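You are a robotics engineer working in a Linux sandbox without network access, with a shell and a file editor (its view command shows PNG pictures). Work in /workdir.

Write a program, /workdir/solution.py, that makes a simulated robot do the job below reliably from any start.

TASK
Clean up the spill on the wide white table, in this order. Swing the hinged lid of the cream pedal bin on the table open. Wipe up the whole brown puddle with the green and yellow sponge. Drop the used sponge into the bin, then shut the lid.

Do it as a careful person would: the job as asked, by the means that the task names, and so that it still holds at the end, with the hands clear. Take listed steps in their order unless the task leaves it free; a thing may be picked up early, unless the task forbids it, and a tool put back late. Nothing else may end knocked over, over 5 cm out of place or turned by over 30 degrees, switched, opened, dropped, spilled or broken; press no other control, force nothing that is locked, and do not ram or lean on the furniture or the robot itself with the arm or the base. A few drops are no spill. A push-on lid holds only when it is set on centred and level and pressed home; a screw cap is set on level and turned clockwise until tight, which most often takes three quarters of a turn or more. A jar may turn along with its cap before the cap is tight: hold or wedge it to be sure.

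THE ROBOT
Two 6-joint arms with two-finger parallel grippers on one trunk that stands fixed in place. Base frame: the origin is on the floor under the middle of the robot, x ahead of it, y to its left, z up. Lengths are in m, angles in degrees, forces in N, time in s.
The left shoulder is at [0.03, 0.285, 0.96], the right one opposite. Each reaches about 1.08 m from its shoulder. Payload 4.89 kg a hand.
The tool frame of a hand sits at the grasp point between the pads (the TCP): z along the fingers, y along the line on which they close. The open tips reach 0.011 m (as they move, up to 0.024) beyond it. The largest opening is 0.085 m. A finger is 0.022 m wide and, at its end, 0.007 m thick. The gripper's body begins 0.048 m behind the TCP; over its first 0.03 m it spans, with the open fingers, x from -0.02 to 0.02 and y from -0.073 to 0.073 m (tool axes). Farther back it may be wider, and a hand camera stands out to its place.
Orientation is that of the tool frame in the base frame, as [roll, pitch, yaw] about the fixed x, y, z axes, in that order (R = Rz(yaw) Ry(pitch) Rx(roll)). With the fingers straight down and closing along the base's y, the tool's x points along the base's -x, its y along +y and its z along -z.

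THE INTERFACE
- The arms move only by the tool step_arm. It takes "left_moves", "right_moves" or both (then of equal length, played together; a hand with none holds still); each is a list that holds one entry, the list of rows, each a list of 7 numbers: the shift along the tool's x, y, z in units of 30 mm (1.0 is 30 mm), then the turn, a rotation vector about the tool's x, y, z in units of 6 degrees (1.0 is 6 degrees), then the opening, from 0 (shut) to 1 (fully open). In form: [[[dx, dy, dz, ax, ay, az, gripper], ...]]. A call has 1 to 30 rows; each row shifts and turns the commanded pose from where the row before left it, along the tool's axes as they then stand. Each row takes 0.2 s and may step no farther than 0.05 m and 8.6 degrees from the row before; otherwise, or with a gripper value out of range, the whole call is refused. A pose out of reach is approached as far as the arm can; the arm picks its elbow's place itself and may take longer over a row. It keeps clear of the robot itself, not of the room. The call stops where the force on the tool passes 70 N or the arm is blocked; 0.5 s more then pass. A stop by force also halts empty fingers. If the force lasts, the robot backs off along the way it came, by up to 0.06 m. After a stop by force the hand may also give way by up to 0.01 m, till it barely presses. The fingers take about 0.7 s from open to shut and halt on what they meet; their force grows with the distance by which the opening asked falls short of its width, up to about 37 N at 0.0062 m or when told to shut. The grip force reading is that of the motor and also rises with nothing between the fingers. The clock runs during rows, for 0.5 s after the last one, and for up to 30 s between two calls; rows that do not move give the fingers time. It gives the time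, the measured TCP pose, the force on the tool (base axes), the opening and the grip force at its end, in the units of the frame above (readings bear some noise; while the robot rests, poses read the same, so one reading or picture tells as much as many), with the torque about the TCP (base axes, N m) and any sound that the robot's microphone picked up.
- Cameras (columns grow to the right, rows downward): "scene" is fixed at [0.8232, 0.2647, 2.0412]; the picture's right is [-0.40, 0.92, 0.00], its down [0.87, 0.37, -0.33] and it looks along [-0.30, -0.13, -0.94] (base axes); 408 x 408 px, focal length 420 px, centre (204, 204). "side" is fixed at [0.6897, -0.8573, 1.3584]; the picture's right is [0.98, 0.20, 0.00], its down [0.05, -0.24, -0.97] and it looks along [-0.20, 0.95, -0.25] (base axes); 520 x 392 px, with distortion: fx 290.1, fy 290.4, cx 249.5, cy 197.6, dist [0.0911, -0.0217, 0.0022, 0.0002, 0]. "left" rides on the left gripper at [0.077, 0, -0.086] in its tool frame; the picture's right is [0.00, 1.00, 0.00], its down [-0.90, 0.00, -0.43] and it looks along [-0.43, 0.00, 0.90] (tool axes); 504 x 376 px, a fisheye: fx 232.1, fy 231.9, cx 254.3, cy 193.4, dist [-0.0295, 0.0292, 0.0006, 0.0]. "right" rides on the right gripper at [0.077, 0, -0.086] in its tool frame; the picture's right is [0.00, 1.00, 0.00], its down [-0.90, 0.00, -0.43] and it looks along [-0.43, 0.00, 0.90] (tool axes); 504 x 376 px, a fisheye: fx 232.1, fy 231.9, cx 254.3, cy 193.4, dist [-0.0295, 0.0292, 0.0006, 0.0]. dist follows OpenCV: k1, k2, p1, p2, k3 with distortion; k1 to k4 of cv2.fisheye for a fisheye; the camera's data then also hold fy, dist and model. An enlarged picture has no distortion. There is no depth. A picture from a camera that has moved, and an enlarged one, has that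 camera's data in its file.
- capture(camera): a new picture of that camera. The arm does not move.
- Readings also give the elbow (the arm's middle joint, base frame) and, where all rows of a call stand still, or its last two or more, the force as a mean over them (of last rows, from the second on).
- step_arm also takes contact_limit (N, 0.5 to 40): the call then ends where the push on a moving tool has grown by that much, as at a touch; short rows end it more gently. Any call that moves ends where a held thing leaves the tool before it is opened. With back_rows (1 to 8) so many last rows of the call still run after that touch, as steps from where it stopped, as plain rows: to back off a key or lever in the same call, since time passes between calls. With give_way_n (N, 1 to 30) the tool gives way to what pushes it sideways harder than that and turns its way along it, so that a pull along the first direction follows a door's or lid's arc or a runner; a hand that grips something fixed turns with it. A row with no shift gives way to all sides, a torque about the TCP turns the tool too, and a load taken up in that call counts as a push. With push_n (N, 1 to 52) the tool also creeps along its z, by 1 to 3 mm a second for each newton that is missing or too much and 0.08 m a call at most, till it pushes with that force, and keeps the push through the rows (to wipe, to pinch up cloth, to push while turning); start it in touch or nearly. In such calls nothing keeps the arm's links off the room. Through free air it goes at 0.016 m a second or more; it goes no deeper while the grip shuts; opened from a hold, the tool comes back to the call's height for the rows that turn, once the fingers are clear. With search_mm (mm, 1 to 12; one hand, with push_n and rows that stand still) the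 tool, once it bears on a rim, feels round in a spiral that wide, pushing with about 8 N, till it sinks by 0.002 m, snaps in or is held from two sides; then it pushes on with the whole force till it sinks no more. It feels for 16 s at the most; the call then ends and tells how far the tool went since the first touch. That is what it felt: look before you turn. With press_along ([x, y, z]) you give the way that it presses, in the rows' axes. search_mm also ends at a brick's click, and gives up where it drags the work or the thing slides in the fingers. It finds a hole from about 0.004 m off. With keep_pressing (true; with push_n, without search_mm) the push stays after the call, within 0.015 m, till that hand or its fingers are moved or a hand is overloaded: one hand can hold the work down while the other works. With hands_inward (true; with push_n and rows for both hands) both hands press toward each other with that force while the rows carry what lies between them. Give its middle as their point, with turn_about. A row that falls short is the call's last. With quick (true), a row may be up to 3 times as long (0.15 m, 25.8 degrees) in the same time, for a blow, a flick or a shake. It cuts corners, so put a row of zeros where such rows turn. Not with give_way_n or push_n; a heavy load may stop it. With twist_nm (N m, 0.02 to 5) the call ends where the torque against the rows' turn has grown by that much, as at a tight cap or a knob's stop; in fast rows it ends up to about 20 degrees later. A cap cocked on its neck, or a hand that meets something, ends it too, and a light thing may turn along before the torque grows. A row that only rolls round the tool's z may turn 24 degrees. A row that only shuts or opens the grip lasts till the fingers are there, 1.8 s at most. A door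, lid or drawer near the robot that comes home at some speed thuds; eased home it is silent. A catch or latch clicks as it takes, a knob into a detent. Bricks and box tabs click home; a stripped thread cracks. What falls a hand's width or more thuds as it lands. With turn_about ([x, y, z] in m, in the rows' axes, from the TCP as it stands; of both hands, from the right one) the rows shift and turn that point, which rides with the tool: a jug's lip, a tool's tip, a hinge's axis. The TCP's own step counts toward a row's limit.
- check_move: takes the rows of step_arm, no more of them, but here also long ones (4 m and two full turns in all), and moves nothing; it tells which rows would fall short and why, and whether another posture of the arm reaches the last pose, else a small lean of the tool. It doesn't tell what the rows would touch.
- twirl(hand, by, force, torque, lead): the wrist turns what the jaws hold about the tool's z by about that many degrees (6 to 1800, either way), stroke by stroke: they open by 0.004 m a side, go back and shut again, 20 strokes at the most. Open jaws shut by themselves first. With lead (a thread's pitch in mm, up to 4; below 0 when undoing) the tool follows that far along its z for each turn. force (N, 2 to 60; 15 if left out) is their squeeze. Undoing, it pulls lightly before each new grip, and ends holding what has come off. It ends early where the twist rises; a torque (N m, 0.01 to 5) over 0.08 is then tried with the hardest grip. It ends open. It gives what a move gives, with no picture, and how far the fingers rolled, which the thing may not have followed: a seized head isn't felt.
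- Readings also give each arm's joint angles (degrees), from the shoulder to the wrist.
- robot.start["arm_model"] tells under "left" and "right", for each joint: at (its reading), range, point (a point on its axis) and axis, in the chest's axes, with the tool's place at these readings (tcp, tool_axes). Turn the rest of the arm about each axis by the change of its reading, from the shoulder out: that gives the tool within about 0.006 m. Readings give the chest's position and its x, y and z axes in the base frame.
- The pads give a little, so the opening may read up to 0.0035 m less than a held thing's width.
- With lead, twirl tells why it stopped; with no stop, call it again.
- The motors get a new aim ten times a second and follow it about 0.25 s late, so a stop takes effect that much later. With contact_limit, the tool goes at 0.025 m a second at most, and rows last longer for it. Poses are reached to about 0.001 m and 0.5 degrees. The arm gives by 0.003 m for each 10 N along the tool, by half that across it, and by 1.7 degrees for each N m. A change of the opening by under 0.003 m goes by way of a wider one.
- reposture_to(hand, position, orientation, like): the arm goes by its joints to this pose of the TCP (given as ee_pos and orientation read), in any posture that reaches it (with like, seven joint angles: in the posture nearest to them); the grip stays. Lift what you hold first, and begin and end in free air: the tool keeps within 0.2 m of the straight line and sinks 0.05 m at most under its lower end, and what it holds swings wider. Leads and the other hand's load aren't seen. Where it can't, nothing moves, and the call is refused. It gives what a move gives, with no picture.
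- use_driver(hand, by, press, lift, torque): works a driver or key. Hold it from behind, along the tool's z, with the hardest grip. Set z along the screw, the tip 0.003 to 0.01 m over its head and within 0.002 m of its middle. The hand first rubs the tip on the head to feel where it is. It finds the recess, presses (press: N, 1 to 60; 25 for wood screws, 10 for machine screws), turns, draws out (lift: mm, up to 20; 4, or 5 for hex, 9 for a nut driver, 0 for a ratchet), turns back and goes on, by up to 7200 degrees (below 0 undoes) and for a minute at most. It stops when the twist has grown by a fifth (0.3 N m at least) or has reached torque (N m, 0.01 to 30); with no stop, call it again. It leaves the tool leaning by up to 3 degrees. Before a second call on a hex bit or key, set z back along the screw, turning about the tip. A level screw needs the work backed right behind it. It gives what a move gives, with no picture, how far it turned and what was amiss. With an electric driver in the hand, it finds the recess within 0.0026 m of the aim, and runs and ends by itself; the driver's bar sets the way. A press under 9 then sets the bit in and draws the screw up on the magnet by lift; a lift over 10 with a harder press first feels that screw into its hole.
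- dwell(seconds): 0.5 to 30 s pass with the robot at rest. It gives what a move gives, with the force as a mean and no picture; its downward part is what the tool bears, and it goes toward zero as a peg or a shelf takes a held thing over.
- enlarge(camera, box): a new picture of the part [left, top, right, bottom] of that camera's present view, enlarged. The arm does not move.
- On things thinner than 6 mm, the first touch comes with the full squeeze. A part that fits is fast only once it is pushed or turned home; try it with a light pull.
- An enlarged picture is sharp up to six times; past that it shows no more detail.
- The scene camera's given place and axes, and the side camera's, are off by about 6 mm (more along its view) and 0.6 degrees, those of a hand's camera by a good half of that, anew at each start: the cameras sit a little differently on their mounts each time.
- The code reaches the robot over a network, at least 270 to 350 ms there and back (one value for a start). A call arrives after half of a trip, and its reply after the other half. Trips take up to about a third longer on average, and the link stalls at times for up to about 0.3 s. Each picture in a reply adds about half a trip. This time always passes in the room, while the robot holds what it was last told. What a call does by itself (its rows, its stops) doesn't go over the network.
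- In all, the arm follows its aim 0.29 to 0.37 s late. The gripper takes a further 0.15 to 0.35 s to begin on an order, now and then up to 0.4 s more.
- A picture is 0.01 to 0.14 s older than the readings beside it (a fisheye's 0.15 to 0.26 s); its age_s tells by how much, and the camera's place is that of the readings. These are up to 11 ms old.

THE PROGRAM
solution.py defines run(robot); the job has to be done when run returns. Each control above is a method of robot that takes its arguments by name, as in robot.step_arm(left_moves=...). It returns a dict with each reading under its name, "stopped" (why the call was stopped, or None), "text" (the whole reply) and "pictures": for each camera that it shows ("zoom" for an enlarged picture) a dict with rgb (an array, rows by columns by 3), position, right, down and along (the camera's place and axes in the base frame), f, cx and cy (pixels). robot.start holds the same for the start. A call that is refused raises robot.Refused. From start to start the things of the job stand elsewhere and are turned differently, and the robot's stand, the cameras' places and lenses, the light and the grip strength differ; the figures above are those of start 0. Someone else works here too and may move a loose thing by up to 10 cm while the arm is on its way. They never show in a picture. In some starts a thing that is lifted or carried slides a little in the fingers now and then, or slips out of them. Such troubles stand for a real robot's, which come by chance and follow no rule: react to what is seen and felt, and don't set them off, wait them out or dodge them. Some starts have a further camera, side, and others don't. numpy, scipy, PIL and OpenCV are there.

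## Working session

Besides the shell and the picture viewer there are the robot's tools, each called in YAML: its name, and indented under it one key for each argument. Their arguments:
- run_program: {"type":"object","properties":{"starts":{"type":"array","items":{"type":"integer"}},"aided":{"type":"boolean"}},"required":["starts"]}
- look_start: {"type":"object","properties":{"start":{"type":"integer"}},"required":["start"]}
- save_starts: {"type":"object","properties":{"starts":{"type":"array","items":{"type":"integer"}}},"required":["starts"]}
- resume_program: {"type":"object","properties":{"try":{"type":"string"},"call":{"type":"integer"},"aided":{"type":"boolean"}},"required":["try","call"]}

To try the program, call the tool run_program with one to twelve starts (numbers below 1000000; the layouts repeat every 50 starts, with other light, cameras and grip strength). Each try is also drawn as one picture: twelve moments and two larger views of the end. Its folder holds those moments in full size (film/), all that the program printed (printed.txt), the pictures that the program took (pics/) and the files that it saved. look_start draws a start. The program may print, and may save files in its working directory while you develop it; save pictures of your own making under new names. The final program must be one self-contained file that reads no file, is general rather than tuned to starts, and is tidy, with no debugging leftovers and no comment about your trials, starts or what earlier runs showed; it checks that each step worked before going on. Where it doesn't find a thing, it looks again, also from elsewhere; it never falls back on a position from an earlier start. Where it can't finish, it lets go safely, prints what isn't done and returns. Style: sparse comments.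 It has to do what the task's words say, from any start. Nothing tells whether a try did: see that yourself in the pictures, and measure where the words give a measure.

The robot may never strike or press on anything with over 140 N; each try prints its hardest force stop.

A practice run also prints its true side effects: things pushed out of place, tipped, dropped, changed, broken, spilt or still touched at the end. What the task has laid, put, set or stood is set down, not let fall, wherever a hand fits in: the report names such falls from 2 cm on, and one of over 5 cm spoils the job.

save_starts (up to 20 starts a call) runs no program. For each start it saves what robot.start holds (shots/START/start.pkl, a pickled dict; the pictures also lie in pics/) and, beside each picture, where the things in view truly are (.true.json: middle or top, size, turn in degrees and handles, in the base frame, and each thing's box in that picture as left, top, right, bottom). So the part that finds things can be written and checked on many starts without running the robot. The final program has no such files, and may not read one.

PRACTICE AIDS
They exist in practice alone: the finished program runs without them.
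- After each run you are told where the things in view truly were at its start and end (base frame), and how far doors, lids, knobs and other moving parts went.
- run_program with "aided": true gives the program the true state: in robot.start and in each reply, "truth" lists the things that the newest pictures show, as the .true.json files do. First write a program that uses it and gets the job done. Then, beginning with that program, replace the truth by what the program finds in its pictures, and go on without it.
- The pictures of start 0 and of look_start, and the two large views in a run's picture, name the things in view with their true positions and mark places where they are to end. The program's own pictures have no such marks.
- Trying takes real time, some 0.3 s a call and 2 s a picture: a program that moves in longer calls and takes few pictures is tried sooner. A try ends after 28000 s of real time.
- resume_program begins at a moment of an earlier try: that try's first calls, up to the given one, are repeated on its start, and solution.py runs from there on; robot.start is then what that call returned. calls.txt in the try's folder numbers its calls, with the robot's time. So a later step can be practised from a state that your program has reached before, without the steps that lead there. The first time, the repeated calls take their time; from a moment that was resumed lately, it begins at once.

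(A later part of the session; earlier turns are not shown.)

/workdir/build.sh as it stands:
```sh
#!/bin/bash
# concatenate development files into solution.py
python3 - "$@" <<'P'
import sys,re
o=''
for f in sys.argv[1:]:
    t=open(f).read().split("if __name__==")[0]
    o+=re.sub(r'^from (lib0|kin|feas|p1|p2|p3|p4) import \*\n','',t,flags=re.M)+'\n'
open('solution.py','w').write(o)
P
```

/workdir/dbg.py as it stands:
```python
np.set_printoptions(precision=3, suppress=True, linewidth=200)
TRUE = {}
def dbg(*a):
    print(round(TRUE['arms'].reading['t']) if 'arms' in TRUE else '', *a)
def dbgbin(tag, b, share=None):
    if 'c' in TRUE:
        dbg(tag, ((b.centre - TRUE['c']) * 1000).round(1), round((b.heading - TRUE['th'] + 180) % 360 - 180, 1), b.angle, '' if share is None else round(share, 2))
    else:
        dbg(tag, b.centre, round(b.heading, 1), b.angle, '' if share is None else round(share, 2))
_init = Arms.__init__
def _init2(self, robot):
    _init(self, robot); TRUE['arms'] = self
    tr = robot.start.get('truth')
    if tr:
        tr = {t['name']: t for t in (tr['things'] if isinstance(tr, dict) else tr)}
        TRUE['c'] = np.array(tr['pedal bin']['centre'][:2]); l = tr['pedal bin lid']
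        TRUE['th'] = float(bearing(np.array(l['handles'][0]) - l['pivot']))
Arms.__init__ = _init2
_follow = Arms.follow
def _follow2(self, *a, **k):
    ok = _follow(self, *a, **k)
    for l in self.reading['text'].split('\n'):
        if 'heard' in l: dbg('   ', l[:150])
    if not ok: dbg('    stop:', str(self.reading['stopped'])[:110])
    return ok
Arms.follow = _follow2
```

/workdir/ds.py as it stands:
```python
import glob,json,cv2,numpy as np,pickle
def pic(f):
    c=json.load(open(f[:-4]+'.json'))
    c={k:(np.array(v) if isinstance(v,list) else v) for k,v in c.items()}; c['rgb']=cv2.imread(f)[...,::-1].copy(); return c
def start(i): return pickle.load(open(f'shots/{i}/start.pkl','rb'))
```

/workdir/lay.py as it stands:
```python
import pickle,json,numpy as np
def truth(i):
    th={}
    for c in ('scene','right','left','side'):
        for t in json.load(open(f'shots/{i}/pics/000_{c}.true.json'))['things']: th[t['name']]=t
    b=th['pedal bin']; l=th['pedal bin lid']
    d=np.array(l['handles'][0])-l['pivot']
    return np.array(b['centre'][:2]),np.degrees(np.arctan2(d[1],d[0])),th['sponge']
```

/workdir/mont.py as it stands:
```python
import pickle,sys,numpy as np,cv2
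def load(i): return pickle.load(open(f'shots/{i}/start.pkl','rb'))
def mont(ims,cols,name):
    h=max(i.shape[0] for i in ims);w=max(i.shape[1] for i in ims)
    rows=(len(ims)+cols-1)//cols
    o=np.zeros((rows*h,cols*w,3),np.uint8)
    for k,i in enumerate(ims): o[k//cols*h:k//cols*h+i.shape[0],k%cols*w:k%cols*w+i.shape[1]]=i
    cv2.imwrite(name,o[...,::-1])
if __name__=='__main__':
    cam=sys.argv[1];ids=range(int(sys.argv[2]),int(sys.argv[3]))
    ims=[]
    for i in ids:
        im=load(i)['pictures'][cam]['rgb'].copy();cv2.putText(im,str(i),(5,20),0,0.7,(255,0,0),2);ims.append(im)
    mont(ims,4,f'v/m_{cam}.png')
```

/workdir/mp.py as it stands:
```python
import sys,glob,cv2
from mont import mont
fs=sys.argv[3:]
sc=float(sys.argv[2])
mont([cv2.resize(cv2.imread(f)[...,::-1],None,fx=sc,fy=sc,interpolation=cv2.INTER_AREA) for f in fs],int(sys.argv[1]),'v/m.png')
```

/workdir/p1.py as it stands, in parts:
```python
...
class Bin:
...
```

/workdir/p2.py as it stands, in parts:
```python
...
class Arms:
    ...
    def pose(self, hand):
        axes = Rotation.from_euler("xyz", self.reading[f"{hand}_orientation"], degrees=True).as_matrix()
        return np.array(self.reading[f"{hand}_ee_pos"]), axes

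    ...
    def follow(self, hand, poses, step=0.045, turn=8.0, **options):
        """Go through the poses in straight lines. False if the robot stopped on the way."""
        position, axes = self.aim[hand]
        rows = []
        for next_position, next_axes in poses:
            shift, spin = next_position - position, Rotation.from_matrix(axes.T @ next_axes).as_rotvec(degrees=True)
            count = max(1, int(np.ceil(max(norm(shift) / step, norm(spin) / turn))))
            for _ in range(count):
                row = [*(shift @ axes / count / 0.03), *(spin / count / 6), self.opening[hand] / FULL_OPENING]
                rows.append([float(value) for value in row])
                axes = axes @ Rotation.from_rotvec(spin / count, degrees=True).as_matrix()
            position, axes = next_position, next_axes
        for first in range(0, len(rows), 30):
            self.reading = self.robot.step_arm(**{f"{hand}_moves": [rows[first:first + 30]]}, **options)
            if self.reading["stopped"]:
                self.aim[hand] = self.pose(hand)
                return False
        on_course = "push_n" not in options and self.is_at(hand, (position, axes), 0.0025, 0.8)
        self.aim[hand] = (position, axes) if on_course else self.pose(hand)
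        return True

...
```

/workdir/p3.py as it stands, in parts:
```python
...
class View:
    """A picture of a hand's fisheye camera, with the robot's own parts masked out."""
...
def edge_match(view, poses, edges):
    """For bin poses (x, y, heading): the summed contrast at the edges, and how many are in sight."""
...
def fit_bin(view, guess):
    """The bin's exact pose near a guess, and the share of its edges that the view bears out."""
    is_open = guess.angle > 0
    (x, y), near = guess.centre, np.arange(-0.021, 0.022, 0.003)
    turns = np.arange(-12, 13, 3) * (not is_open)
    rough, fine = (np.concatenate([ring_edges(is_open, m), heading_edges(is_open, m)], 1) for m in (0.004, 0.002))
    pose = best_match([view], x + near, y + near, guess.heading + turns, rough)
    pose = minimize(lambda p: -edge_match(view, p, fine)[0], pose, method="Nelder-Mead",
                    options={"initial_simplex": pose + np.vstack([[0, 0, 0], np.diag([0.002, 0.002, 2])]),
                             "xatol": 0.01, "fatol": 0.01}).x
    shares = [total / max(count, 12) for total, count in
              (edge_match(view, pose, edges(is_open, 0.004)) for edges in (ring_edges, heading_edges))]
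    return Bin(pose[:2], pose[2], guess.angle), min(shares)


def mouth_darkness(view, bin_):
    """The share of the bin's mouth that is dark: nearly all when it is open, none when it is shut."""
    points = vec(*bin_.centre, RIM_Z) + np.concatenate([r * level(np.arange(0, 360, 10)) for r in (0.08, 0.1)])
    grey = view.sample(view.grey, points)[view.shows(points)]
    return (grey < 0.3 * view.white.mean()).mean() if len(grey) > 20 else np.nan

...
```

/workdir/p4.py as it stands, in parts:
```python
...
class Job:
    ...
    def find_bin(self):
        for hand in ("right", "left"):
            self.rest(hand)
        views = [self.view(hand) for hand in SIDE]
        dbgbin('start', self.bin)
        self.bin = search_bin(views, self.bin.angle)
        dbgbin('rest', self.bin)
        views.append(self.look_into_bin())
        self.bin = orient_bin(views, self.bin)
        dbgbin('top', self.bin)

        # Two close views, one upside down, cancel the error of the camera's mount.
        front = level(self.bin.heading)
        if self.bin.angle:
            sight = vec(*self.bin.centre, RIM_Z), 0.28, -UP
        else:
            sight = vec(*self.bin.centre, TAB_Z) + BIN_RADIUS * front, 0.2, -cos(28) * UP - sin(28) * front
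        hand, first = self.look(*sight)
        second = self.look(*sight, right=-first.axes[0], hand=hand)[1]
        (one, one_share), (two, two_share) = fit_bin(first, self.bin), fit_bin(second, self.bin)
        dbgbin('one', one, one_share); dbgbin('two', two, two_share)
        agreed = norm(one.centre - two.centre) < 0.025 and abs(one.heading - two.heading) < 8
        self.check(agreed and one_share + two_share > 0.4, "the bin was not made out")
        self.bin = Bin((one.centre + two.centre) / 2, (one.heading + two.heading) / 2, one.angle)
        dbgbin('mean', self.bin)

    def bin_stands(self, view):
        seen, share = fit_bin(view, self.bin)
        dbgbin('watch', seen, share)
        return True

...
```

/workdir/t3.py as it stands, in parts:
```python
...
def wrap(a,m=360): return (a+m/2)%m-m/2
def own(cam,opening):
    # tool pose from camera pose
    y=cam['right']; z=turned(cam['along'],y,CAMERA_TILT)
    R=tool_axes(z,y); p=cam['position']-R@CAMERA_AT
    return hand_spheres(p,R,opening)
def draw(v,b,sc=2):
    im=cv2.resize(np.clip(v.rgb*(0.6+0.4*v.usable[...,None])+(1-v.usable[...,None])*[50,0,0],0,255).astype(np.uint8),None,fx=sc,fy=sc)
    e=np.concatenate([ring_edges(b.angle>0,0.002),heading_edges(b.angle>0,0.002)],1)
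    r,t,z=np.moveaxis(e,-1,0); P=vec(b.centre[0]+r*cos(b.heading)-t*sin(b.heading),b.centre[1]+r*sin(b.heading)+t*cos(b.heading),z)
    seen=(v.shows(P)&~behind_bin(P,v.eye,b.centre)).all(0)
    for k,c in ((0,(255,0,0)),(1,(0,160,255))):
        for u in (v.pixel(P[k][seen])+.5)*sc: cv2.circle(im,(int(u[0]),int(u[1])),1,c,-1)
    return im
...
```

run_program:
  starts: [9,34,5,15,32,8]
  aided: true

```text
start 9: the program ran to its end; ended at 28 s after 12 calls; force stops 0; side effects: sponge was laid on the spill, not wiped over it; picture: runs/008_start9/film.png
truly, at the start (base frame, m): pedal bin lid middle [0.61, 0.452, 1.108], turned to -0.0 degrees (shut 0.0, open 94.0); sponge middle [0.873, -0.256, 0.761]; pedal bin middle [0.61, 0.451, 0.917], turned -179.0 degrees
truly, at the end (base frame, m): pedal bin lid middle [0.61, 0.452, 1.108], turned to -0.0 degrees (shut 0.0, open 94.0); sponge middle [0.873, -0.256, 0.761]; pedal bin middle [0.61, 0.451, 0.917], turned -179.0 degrees; ultraviolet torch button middle [0.713, 0.642, 0.838], slid to -0.0 (shut 0.0, open 0.002); pedal middle [0.608, 0.601, 0.784], turned to -0.0 degrees (shut 0.0, open 6.0); ultraviolet torch middle [0.713, 0.642, 0.79], turned 61.0 degrees; resin bottle cap middle [0.772, 0.603, 0.806], turned 39.0 degrees; chalk price sign middle [0.587, 1.086, 1.15], turned 0.0 degrees; tissue pompom middle [0.929, 0.625, 0.863], turned 10.0 degrees; small resin bottle middle [0.772, 0.603, 0.77], turned 39.0 degrees
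truly, parts that move: pedal bin lid turns from 0 (shut) to 94 (open) degrees: -0 at the start, -0 to -0 on the way, -0 at the end; pedal turns from 0 (shut) to 6 (open) degrees: -0 at the start, -0 to -0 on the way, -0 at the end; ultraviolet torch button slides from 0 (shut) to 2 (open) mm: -0 at the start, -0 to -0 on the way, -0 at the end
9 start [0. 6.] 167.6 0.0 
9 rest [0. 6.] 80.6 0.0 
16 darkness 0.0
16 top [5. 1.] 2.6 0.0 
28 one [1.1 1.5] 0.2 0.0 0.4
28 two [-0.6 -4.7] 0.4 0.0 0.4
28 mean [ 0.3 -1.6] 0.3 0.0

start 34: the program ran to its end; ended at 28 s after 12 calls; force stops 0; side effects: sponge was laid on the spill, not wiped over it; picture: runs/008_start34/film.png
truly, at the start (base frame, m): pedal bin lid middle [0.609, 0.485, 1.108], turned to -0.0 degrees (shut 0.0, open 94.0); sponge middle [0.657, -0.308, 0.761]; pedal bin middle [0.609, 0.484, 0.917], turned 177.0 degrees
truly, at the end (base frame, m): pedal bin lid middle [0.609, 0.485, 1.108], turned to -0.0 degrees (shut 0.0, open 94.0); sponge middle [0.657, -0.308, 0.761]; pedal bin middle [0.609, 0.484, 0.917], turned 177.0 degrees; ultraviolet torch button middle [0.713, 0.692, 0.838], slid to -0.0 (shut 0.0, open 0.002); pedal middle [0.618, 0.634, 0.784], turned to -0.0 degrees (shut 0.0, open 6.0); ultraviolet torch middle [0.713, 0.692, 0.79], turned 61.0 degrees; resin bottle cap middle [0.772, 0.653, 0.806], turned 39.0 degrees; tissue pompom middle [0.929, 0.675, 0.863], turned 10.0 degrees; small resin bottle middle [0.772, 0.653, 0.77], turned 39.0 degrees; chalk price sign middle [0.587, 1.136, 1.15], turned 0.0 degrees
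truly, parts that move: pedal bin lid turns from 0 (shut) to 94 (open) degrees: -0 at the start, -0 to -0 on the way, -0 at the end; ultraviolet torch button slides from 0 (shut) to 2 (open) mm: -0 at the start, -0 to -0 on the way, -0 at the end; pedal turns from 0 (shut) to 6 (open) degrees: -0 at the start, -0 to -0 on the way, -0 at the end
9 start [-2.  0.] 153.3 0.0 
9 rest [1. 0.] 0.3 0.0 
16 darkness 0.0
16 top [1. 0.] 0.3 0.0 
28 one [-2.2  0.8] -0.5 0.0 0.38
28 two [-0.5 -5.7] -1.0 0.0 0.33
28 mean [-1.4 -2.4] -0.8 0.0

start 5: the program ran to its end; ended at 31 s after 12 calls; force stops 0; side effects: sponge was laid on the spill, not wiped over it; picture: runs/008_start5/film.png
truly, at the start (base frame, m): pedal bin lid middle [0.616, 0.347, 1.108], turned to -0.0 degrees (shut 0.0, open 94.0); sponge middle [0.523, -0.332, 0.761]; pedal bin middle [0.616, 0.348, 0.917], turned 16.0 degrees
truly, at the end (base frame, m): pedal bin lid middle [0.616, 0.347, 1.108], turned to -0.0 degrees (shut 0.0, open 94.0); sponge middle [0.523, -0.332, 0.761]; pedal bin middle [0.616, 0.348, 0.917], turned 16.0 degrees; pedal middle [0.657, 0.204, 0.784], turned to -0.0 degrees (shut 0.0, open 6.0); boxwood posy middle [1.034, 0.154, 0.88], turned 0.0 degrees
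truly, parts that move: pedal bin lid turns from 0 (shut) to 94 (open) degrees: -0 at the start, -0 to -0 on the way, -0 at the end; pedal turns from 0 (shut) to 6 (open) degrees: -0 at the start, -0 to -0 on the way, -0 at the end
10 start [-3.  5.] -0.7 0.0 
10 rest [-3.  3.] -174.7 0.0 
17 darkness 0.0
17 top [2. 3.] -0.7 0.0 
30 one [4.5 4.9] -0.5 0.0 0.4
30 two [-6.6  1.9] 0.8 0.0 0.5
30 mean [-1.1  3.4] 0.1 0.0

start 15: the program ran to its end; ended at 32 s after 12 calls; force stops 0; side effects: sponge was laid on the spill, not wiped over it; picture: runs/008_start15/film.png
truly, at the start (base frame, m): pedal bin lid middle [0.612, 0.327, 1.108], turned to -0.0 degrees (shut 0.0, open 94.0); sponge middle [0.75, -0.139, 0.761]; pedal bin middle [0.611, 0.327, 0.917], turned 98.0 degrees
truly, at the end (base frame, m): pedal bin lid middle [0.612, 0.327, 1.108], turned to -0.0 degrees (shut 0.0, open 94.0); sponge middle [0.75, -0.139, 0.761]; pedal bin middle [0.611, 0.327, 0.917], turned 98.0 degrees; pedal middle [0.759, 0.348, 0.784], turned to -0.0 degrees (shut 0.0, open 6.0); boxwood posy middle [1.034, 0.154, 0.88], turned 0.0 degrees
truly, parts that move: pedal bin lid turns from 0 (shut) to 94 (open) degrees: -0 at the start, -0 to -0 on the way, -0 at the end; pedal turns from 0 (shut) to 6 (open) degrees: -0 at the start, -0 to -0 on the way, -0 at the end
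11 start [7. 5.] -176.3 0.0 
11 rest [ 7. -3.] 87.7 0.0 
18 darkness 0.0
18 top [12. -3.] 0.7 0.0 
31 one [-2.8 -2.6] -0.7 0.0 0.34
31 two [-1. 10.] -2.7 0.0 0.22
31 mean [-1.9  3.7] -1.7 0.0

start 32: the program ran to its end; ended at 30 s after 12 calls; force stops 0; side effects: sponge was laid on the spill, not wiped over it; picture: runs/008_start32/film.png
truly, at the start (base frame, m): pedal bin lid middle [0.779, 0.374, 1.108], turned to -0.0 degrees (shut 0.0, open 94.0); sponge middle [0.591, -0.494, 0.761]; pedal bin middle [0.779, 0.375, 0.917], turned 1.0 degrees
truly, at the end (base frame, m): pedal bin lid middle [0.779, 0.374, 1.108], turned to -0.0 degrees (shut 0.0, open 94.0); sponge middle [0.591, -0.494, 0.761]; pedal bin middle [0.779, 0.375, 0.917], turned 1.0 degrees; boxwood posy middle [1.034, 0.154, 0.88], turned 0.0 degrees; pedal middle [0.781, 0.225, 0.784], turned to -0.0 degrees (shut 0.0, open 6.0)
truly, parts that move: pedal bin lid turns from 0 (shut) to 94 (open) degrees: -0 at the start, -0 to -0 on the way, -0 at the end; pedal turns from 0 (shut) to 6 (open) degrees: -0 at the start, -0 to -0 on the way, -0 at the end
10 start [12.  5.] -0.9 0.0 
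10 rest [7. 0.] -0.9 0.0 
18 darkness 0.0
18 top [7. 0.] -0.9 0.0 
30 one [5.2 3. ] -0.1 0.0 0.45
30 two [-5.7 -0.2] 0.8 0.0 0.42
30 mean [-0.2  1.4] 0.3 0.0

start 8: the program ran to its end; ended at 33 s after 13 calls; force stops 0; side effects: sponge was laid on the spill, not wiped over it; picture: runs/008_start8/film.png
truly, at the start (base frame, m): pedal bin lid middle [0.61, 0.419, 1.108], turned to -0.0 degrees (shut 0.0, open 94.0); sponge middle [0.712, -0.608, 0.761]; pedal bin middle [0.61, 0.42, 0.917], turned 2.0 degrees
truly, at the end (base frame, m): pedal bin lid middle [0.61, 0.419, 1.108], turned to -0.0 degrees (shut 0.0, open 94.0); sponge middle [0.712, -0.608, 0.761]; pedal bin middle [0.61, 0.42, 0.917], turned 2.0 degrees; pedal middle [0.614, 0.27, 0.784], turned to -0.0 degrees (shut 0.0, open 6.0)
truly, parts that move: pedal bin lid turns from 0 (shut) to 94 (open) degrees: -0 at the start, -0 to -0 on the way, -0 at the end; pedal turns from 0 (shut) to 6 (open) degrees: -0 at the start, -0 to -0 on the way, -0 at the end
11 start [0. 5.] 1.5 0.0 
11 rest [ 3. -5.] 1.5 0.0 
17 darkness 0.0
17 top [3. 0.] 1.5 0.0 
32 one [0.7 2.4] -0.2 0.0 0.48
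32 two [-0.9  2.5] 0.5 0.0 0.46
32 mean [-0.1  2.5] 0.2 0.0
```

```bash
cd /workdir && cat > t5.py <<'E'
from t3 import *
import sys
ims=[]
for s in map(int,sys.argv[2:]):
    c,th,_=truth(s)
    fs=sorted(glob.glob(f'runs/{sys.argv[1]}_start{s}/pics/0[0-9][0-9]_[lr]*.png'))[-3:]
    for k,f in enumerate(fs):
        cam=pic(f); v=View(cam,own(cam,0.085))
        b,share=fit_bin(v,Bin(c+[0.008,-0.006],th+4,0.))
        print(s,k,((b.centre-c)*1000).round(1),round(wrap(b.heading-th),1),round(share,2),[np.round(edge_match(v,[*b.centre,b.heading],e(False,0.004)),1) for e in (ring_edges,heading_edges)])
        ims.append(draw(v,b,1.25))
mont(ims,3,'v/m.png')
E
python3 t5.py 008 15 5 34
```

```text
15 0 [ 0.7 -3.8] -0.1 0.0 [array([0., 0.]), array([20.8, 24. ])]
15 1 [-2.8 -2.7] -0.7 0.34 [array([17., 50.]), array([22.8, 39. ])]
15 2 [-0.3  2.7] 0.6 0.09 [array([ 1.1, 12. ]), array([12.2, 36. ])]
5 0 [2.5 7. ] -1.5 0.0 [array([0., 0.]), array([12.2, 21. ])]
5 1 [4.5 4.9] -0.5 0.4 [array([21., 52.]), array([33.2, 39. ])]
5 2 [-6.6  1.9] 0.8 0.5 [array([25.8, 52. ]), array([30.7, 39. ])]
34 0 [1.  3.3] 0.1 0.0 [array([0., 0.]), array([20.8, 24. ])]
34 1 [-2.2  0.8] -0.5 0.37 [array([18.6, 50. ]), array([19.6, 39. ])]
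34 2 [-0.5 -5.7] -1.0 0.33 [array([17., 52.]), array([21.4, 39. ])]
```

View /workdir/v/m.png

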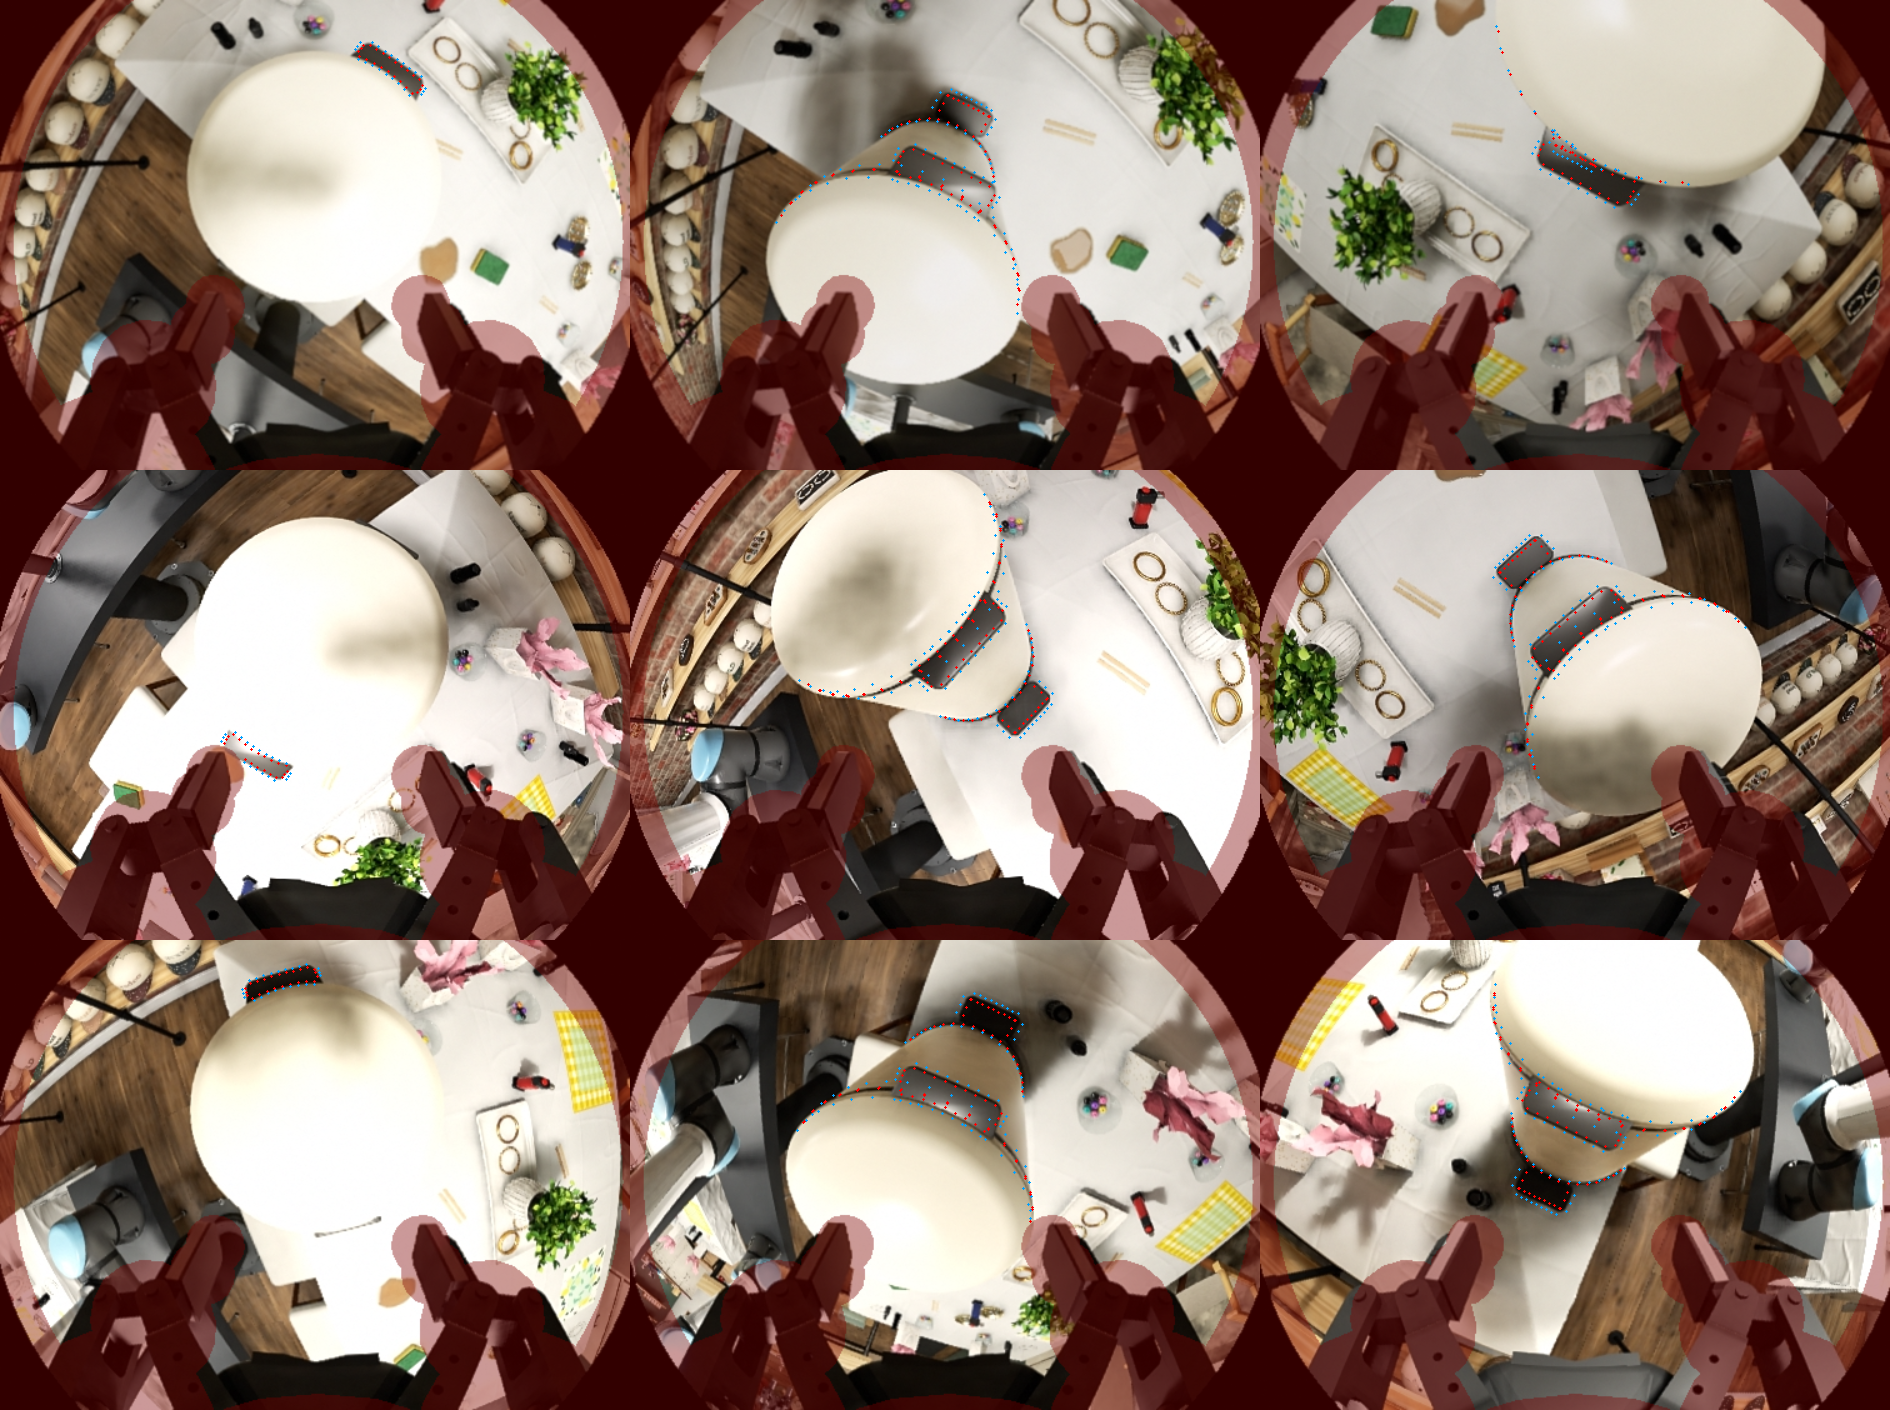

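```bash
cd /workdir && cat > ed.py <<'E'
class Ed:
    def __init__(s,f): s.f=f; s.t=open(f).read()
    def sub(s,a,b):
        assert s.t.count(a)==1,(s.t.count(a),a)
        s.t=s.t.replace(a,b); return s
    def __enter__(s): return s
    def __exit__(s,e,*a):
        if e is None: open(s.f,'w').write(s.t)
E
python3 - <<'E'
from ed import Ed
with Ed('p3.py') as e:
    e.sub('''    """The bin's exact pose near a guess, and the share of its edges that the view bears out."""''','''    """The bin's exact pose near a guess."""''')
    e.sub('''    shares = [total / max(count, 12) for total, count in
              (edge_match(view, pose, edges(is_open, 0.004)) for edges in (ring_edges, heading_edges))]
    return Bin(pose[:2], pose[2], guess.angle), min(shares)
''','''    return Bin(pose[:2], pose[2], guess.angle)


def support(view, bin_, edges):
    """How clearly the view shows these edges of the bin, up to 1; NaN if too few are in sight."""
    total, count = edge_match(view, [*bin_.centre, bin_.heading], edges(bin_.angle > 0, 0.004))
    return total / count if count >= 10 else np.nan
''')
with Ed('p4.py') as e:
    e.sub('''        (one, one_share), (two, two_share) = fit_bin(first, self.bin), fit_bin(second, self.bin)
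        dbgbin('one', one, one_share); dbgbin('two', two, two_share)
''','''        one, two = fit_bin(first, self.bin), fit_bin(second, self.bin)
        clarity = (support(first, one, heading_edges) + support(second, two, heading_edges)) / 2
        dbgbin('one', one, clarity); dbgbin('two', two)
''')
    e.sub("one_share + two_share > 0.4","clarity > 0.25")
    e.sub('''        seen, share = fit_bin(view, self.bin)
        dbgbin('watch', seen, share)
''','''        seen = fit_bin(view, self.bin)
        dbgbin('watch', seen, support(view, seen, ring_edges))
''')
    e.sub("        dbgbin('start', self.bin)\n","").sub("        dbgbin('rest', self.bin)\n","")
E
./build.sh p1.py p2.py p3.py dbg.py p4.py && python3 -c "import solution"
```

```text
(no output)
```

run_program:
  starts: [27,34]
  aided: true

```text
start 27: the program ran to its end; ended at 222 s after 68 calls; force stops 0; side effects: none; picture: runs/009_start27/film.png
truly, at the start (base frame, m): pedal bin lid middle [0.63, 0.105, 1.108], turned to -0.0 degrees (shut 0.0, open 94.0); sponge middle [0.785, -0.297, 0.761]; pedal bin middle [0.63, 0.106, 0.917], turned 6.0 degrees
truly, at the end (base frame, m): pedal bin lid middle [0.63, 0.105, 1.108], turned to -0.0 degrees (shut 0.0, open 94.0); sponge middle [0.645, 0.114, 0.785]; pedal bin middle [0.63, 0.106, 0.917], turned 6.0 degrees
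truly, parts that move: pedal bin lid turns from 0 (shut) to 94 (open) degrees: -0 at the start, -0 to 90 on the way, -0 at the end; pedal turns from 0 (shut) to 6 (open) degrees: -0 at the start, -0 to -0 on the way, -0 at the end; jet lighter trigger slides from 0 (shut) to 2 (open) mm: -0 at the start, -0 to -0 on the way, -0 at the end
18 darkness 0.0
18 top [ 1. -1.] 3.1 0.0 
36 one [-4.   4.4] 0.1 0.0 0.64
36 two [0.7 0. ] 0.4 0.0 
36 mean [-1.6  2.2] 0.2 0.0 
36 lid right (np.float64(0.9720447279545775), array([64.009, 66.439,  0.431, -4.632,  0.474,  0.045]))
51 watch [ 5.4 -4.3] 0.3 0.0 0.56
61 swung [-0.4, -0.4, -1.0]
80 darkness 1.0
80 watch [-0.8 -4.5] 1.3 90.0 0.86
92 puddle [ 0.665 -0.125] 2120 [ 0.665 -0.127] 2294 0.18399759634038684
92 grasp right (np.float64(0.813325049697077), array([-247.146,    0.   ,   -4.05 ])) Sponge(centre=array([ 0.786, -0.296]), heading=np.float64(-67.1456726470636), width=0.06, height=0.032)
97 seen Sponge(centre=array([ 0.785, -0.298]), heading=np.float64(116.77545492397721), width=0.06, height=0.032)
101 seen Sponge(centre=array([ 0.785, -0.298]), heading=np.float64(115.39990881695732), width=0.06, height=0.032)
111 held 6.7 0.0436
122     stop: stopped in row 15 (right hand): the force on the tool changed by as much as was asked; the commanded pose now 
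122 touch True [ 0.72  -0.105  0.781]
140 wiped True 78 [ 0.719 -0.105  0.778] 7.0
146 wet 0
146 watch [-0.8  0.2] -1.0 90.0 0.31
146 drop right (np.float64(0.9999955714999669), array([  0.   , 249.429,  -0.   , 211.676,   0.   , -66.38 ]))
155     heard: thud
167 darkness 1.0
167 lid right (np.float64(0.9775791154078926), array([64.418, 59.584,  0.   , -2.809,  0.253,  0.789]))
183 watch [ 0.1 -0.8] -1.1 90.0 0.3
200 swung [0.2, 0.5, 0.8]
216 darkness 0.0
216 watch [-2.5 -0.3] 0.7 0.0 nan
All done.

start 34: the program ran to its end; ended at 128 s after 47 calls; force stops 0; side effects: sponge was laid on the spill, not wiped over it; picture: runs/009_start34/film.png
truly, at the start (base frame, m): pedal bin lid middle [0.609, 0.485, 1.108], turned to -0.0 degrees (shut 0.0, open 94.0); sponge middle [0.657, -0.308, 0.761]; pedal bin middle [0.609, 0.484, 0.917], turned 177.0 degrees
truly, at the end (base frame, m): pedal bin lid middle [0.601, 0.345, 1.22], turned to 89.9 degrees (shut 0.0, open 94.0); sponge middle [0.511, 0.134, 0.761]; pedal bin middle [0.609, 0.484, 0.917], turned 177.0 degrees
truly, parts that move: pedal bin lid turns from 0 (shut) to 94 (open) degrees: -0 at the start, -0 to 89.9 on the way, 89.9 at the end; ultraviolet torch button slides from 0 (shut) to 2 (open) mm: -0 at the start, -0 to -0 on the way, -0 at the end; pedal turns from 0 (shut) to 6 (open) degrees: -0 at the start, -0 to -0 on the way, -0 at the end; jet lighter trigger slides from 0 (shut) to 2 (open) mm: -0 at the start, -0 to -0 on the way, -0 at the end
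15 darkness 0.0
15 top [1. 0.] 0.3 0.0 
26 one [-2.4  1.5] -0.4 0.0 0.52
26 two [ 0.5 -5.7] -0.4 0.0 
26 mean [-0.9 -2.1] -0.4 0.0 
26 lid left (np.float64(0.49483701784382905), array([-41.872, -41.75 ,  15.779,   2.663,   2.893,  -0.67 ]))
37 watch [-21.9 -23.1] -12.4 0.0 nan
48 swung [0.8, -0.5, -0.1]
59 darkness 1.0
59 watch [-0.2 -4. ] -2.4 90.0 0.81
81 puddle [0.42  0.226] 3876 [ 0.666 -0.029] 2264 0.46038516587870004
81 grasp right (np.float64(1.0), array([-144.261,    0.   ,  -53.717])) Sponge(centre=array([ 0.657, -0.308]), heading=np.float64(35.738971153199344), width=0.06, height=0.032)
91 seen Sponge(centre=array([ 0.654, -0.309]), heading=np.float64(37.93737678514063), width=0.06, height=0.032)
94 seen Sponge(centre=array([ 0.654, -0.31 ]), heading=np.float64(37.0151316656133), width=0.06, height=0.032)
104 held 6.1 0.0435
While wiping up the puddle: the puddle is out of reach.
While wiping up the puddle: the puddle is out of reach.
While wiping up the puddle: the puddle is out of reach.
While wiping up the puddle: the puddle is out of reach.
While wiping up the puddle: the puddle is out of reach.
While wiping up the puddle: the puddle is out of reach.
While wiping up the puddle: the puddle is out of reach.
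While wiping up the puddle: the puddle is out of reach.
119     stop: stopped in row 13 (right hand): the force on the tool changed by as much as was asked; the commanded pose now 
119 touch True [0.509 0.132 0.783]
Not done: wiping up the puddle, dropping the sponge into the bin, shutting the lid.
```

View /workdir/runs/009_start27/film.png

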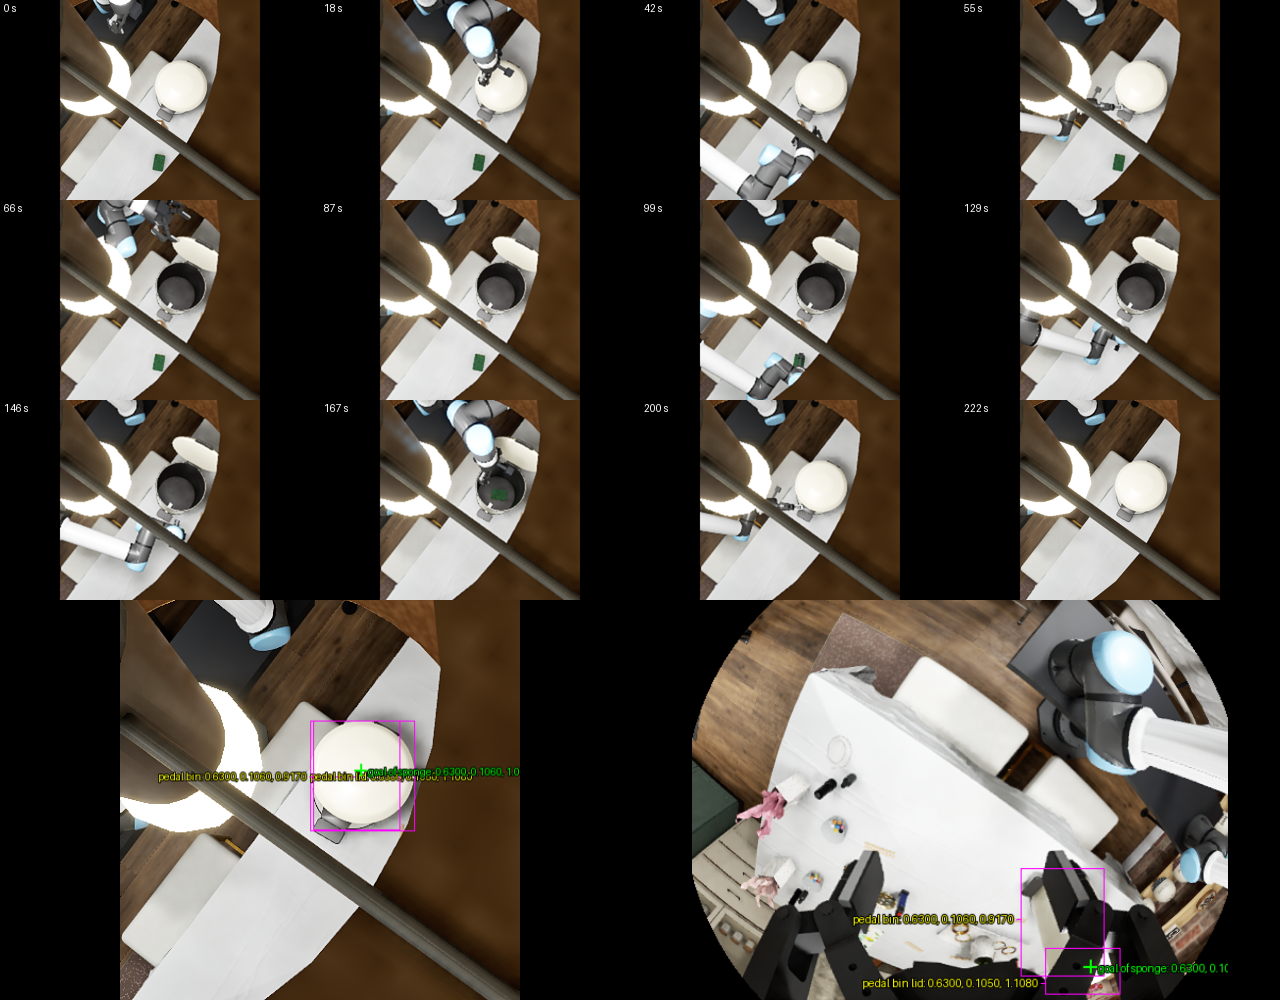

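```bash
cd /workdir; ls runs/009_start34/pics/*.png runs/009_start27/pics/*.png | xargs -n1 basename | tr '\n' ' '; python3 mp.py 4 0.9 $(ls runs/009_start34/pics/*.png | tail -n +9)
```

```text
000_left.png 000_right.png 000_scene.png 000_side.png 001_left.png 002_right.png 006_left.png 007_right.png 010_left.png 014_right.png 017_right.png 023_left.png 036_left.png 037_right.png 041_right.png 042_right.png 045_right.png 049_right.png 067_right.png 068_left.png 075_left.png 079_left.png 092_left.png 000_left.png 000_right.png 000_scene.png 000_side.png 001_left.png 002_right.png 006_left.png 007_right.png 010_left.png 012_left.png 015_left.png 020_right.png 030_left.png 031_right.png 032_left.png 036_right.png 041_left.png 042_right.png 046_right.png 050_right.png 
```

View /workdir/v/m.png

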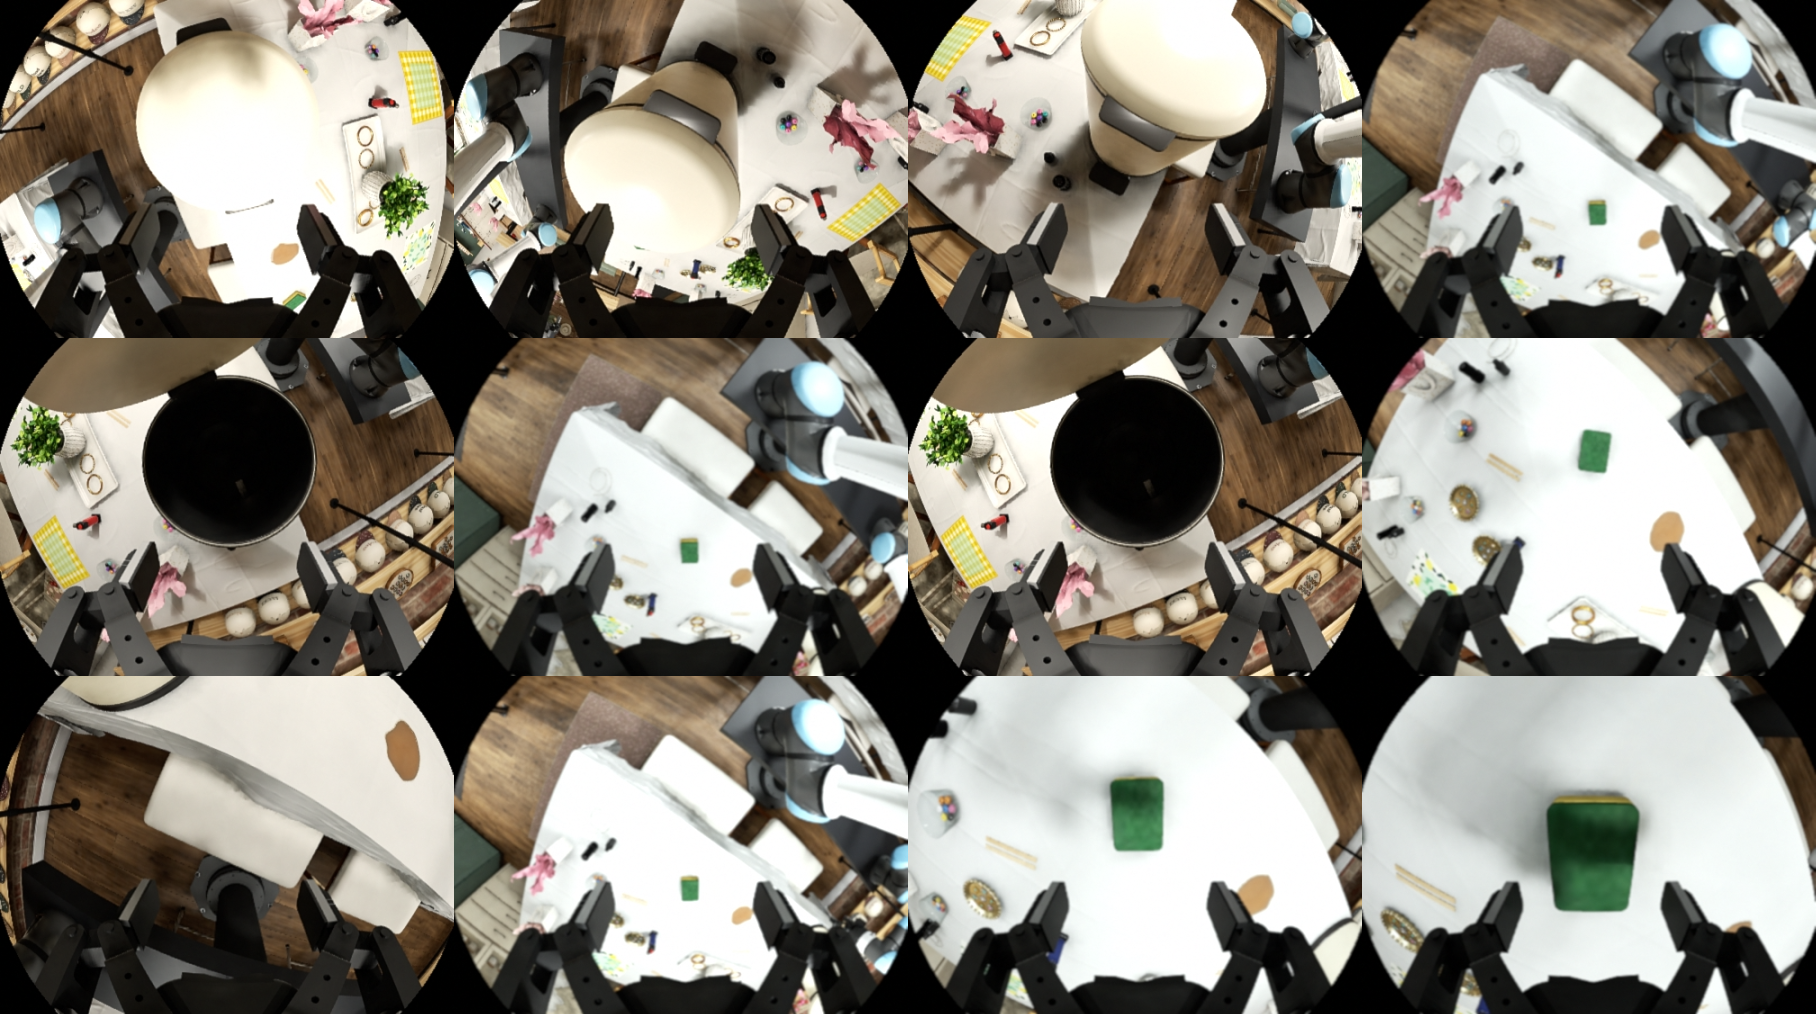

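```bash
cd /workdir && python3 - <<'E'
from t3 import *
import pickle
print([k for k in start(0)])
ims=[]
for f in ['runs/009_start27/pics/067_right.png','runs/009_start27/pics/075_left.png','runs/009_start34/pics/030_left.png','runs/009_start27/pics/092_left.png','runs/009_start27/pics/042_right.png']:
    cam=pic(f); ims.append(cam['rgb'])
    if '030' in f:
        ims.append(np.clip(cam['rgb'].astype(float)*12,0,255).astype(np.uint8)); print(cam['rgb'][120:160,240:290].mean((0,1)),cam['rgb'][120:160,240:290].std((0,1)))
mont([cv2.resize(i,None,fx=1.25,fy=1.25) for i in ims],3,'v/m.png')
E
cat runs/009_start27/calls.txt | tr '\n' ';' | sed 's/step_arm/m/g; s/capture/C/g'
```

```text
['stopped', 'text', 't', 'left_ee_pos', 'left_orientation', 'left_ft_force', 'left_moment', 'left_opening', 'left_grip_force', 'left_joint angles', 'left_elbow', 'right_ee_pos', 'right_orientation', 'right_ft_force', 'right_moment', 'right_opening', 'right_grip_force', 'right_joint angles', 'right_elbow', 'chest position', 'chest axes', 'pictures', 'arm_model']
[1.823 1.488 1.235] [2.627 2.325 1.844]
1 0.2 s C;2 0.7 s C;3 6.3 s m;4 10.3 s m;5 10.6 s C;6 11.2 s C;7 18.4 s m;8 18.8 s C;9 24.9 s m;10 29.1 s m;11 29.4 s C;12 36.4 s m;13 36.8 s C;14 42.2 s m;15 49.5 s m;16 50.7 s m;17 51.0 s C;18 54.5 s m;19 60.9 s m;20 62.3 s m;21 64.3 s m;22 66.2 s m;23 73.8 s m;24 79.8 s m;25 80.1 s C;26 80.8 s C;27 87.4 s m;28 92.0 s m;29 92.3 s C;30 93.0 s C;31 97.3 s m;32 97.6 s C;33 99.0 s m;34 100.6 s m;35 100.9 s C;36 102.4 s m;37 105.5 s m;38 108.7 s m;39 111.1 s m;40 116.6 s m;41 118.2 s m;42 122.0 s m;43 129.0 s m;44 135.9 s m;45 140.5 s m;46 142.3 s m;47 146.4 s m;48 146.7 s C;49 147.2 s C;50 153.0 s m;51 154.9 s m;52 161.3 s m;53 167.3 s m;54 167.7 s C;55 176.4 s m;56 182.8 s m;57 183.1 s C;58 186.7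 s m;59 188.7 s m;60 195.7 s m;61 199.6 s m;62 200.8 s m;63 202.8 s m;64 204.8 s m;65 211.6 s m;66 216.3 s m;67 216.7 s C;68 221.8 s m;
```

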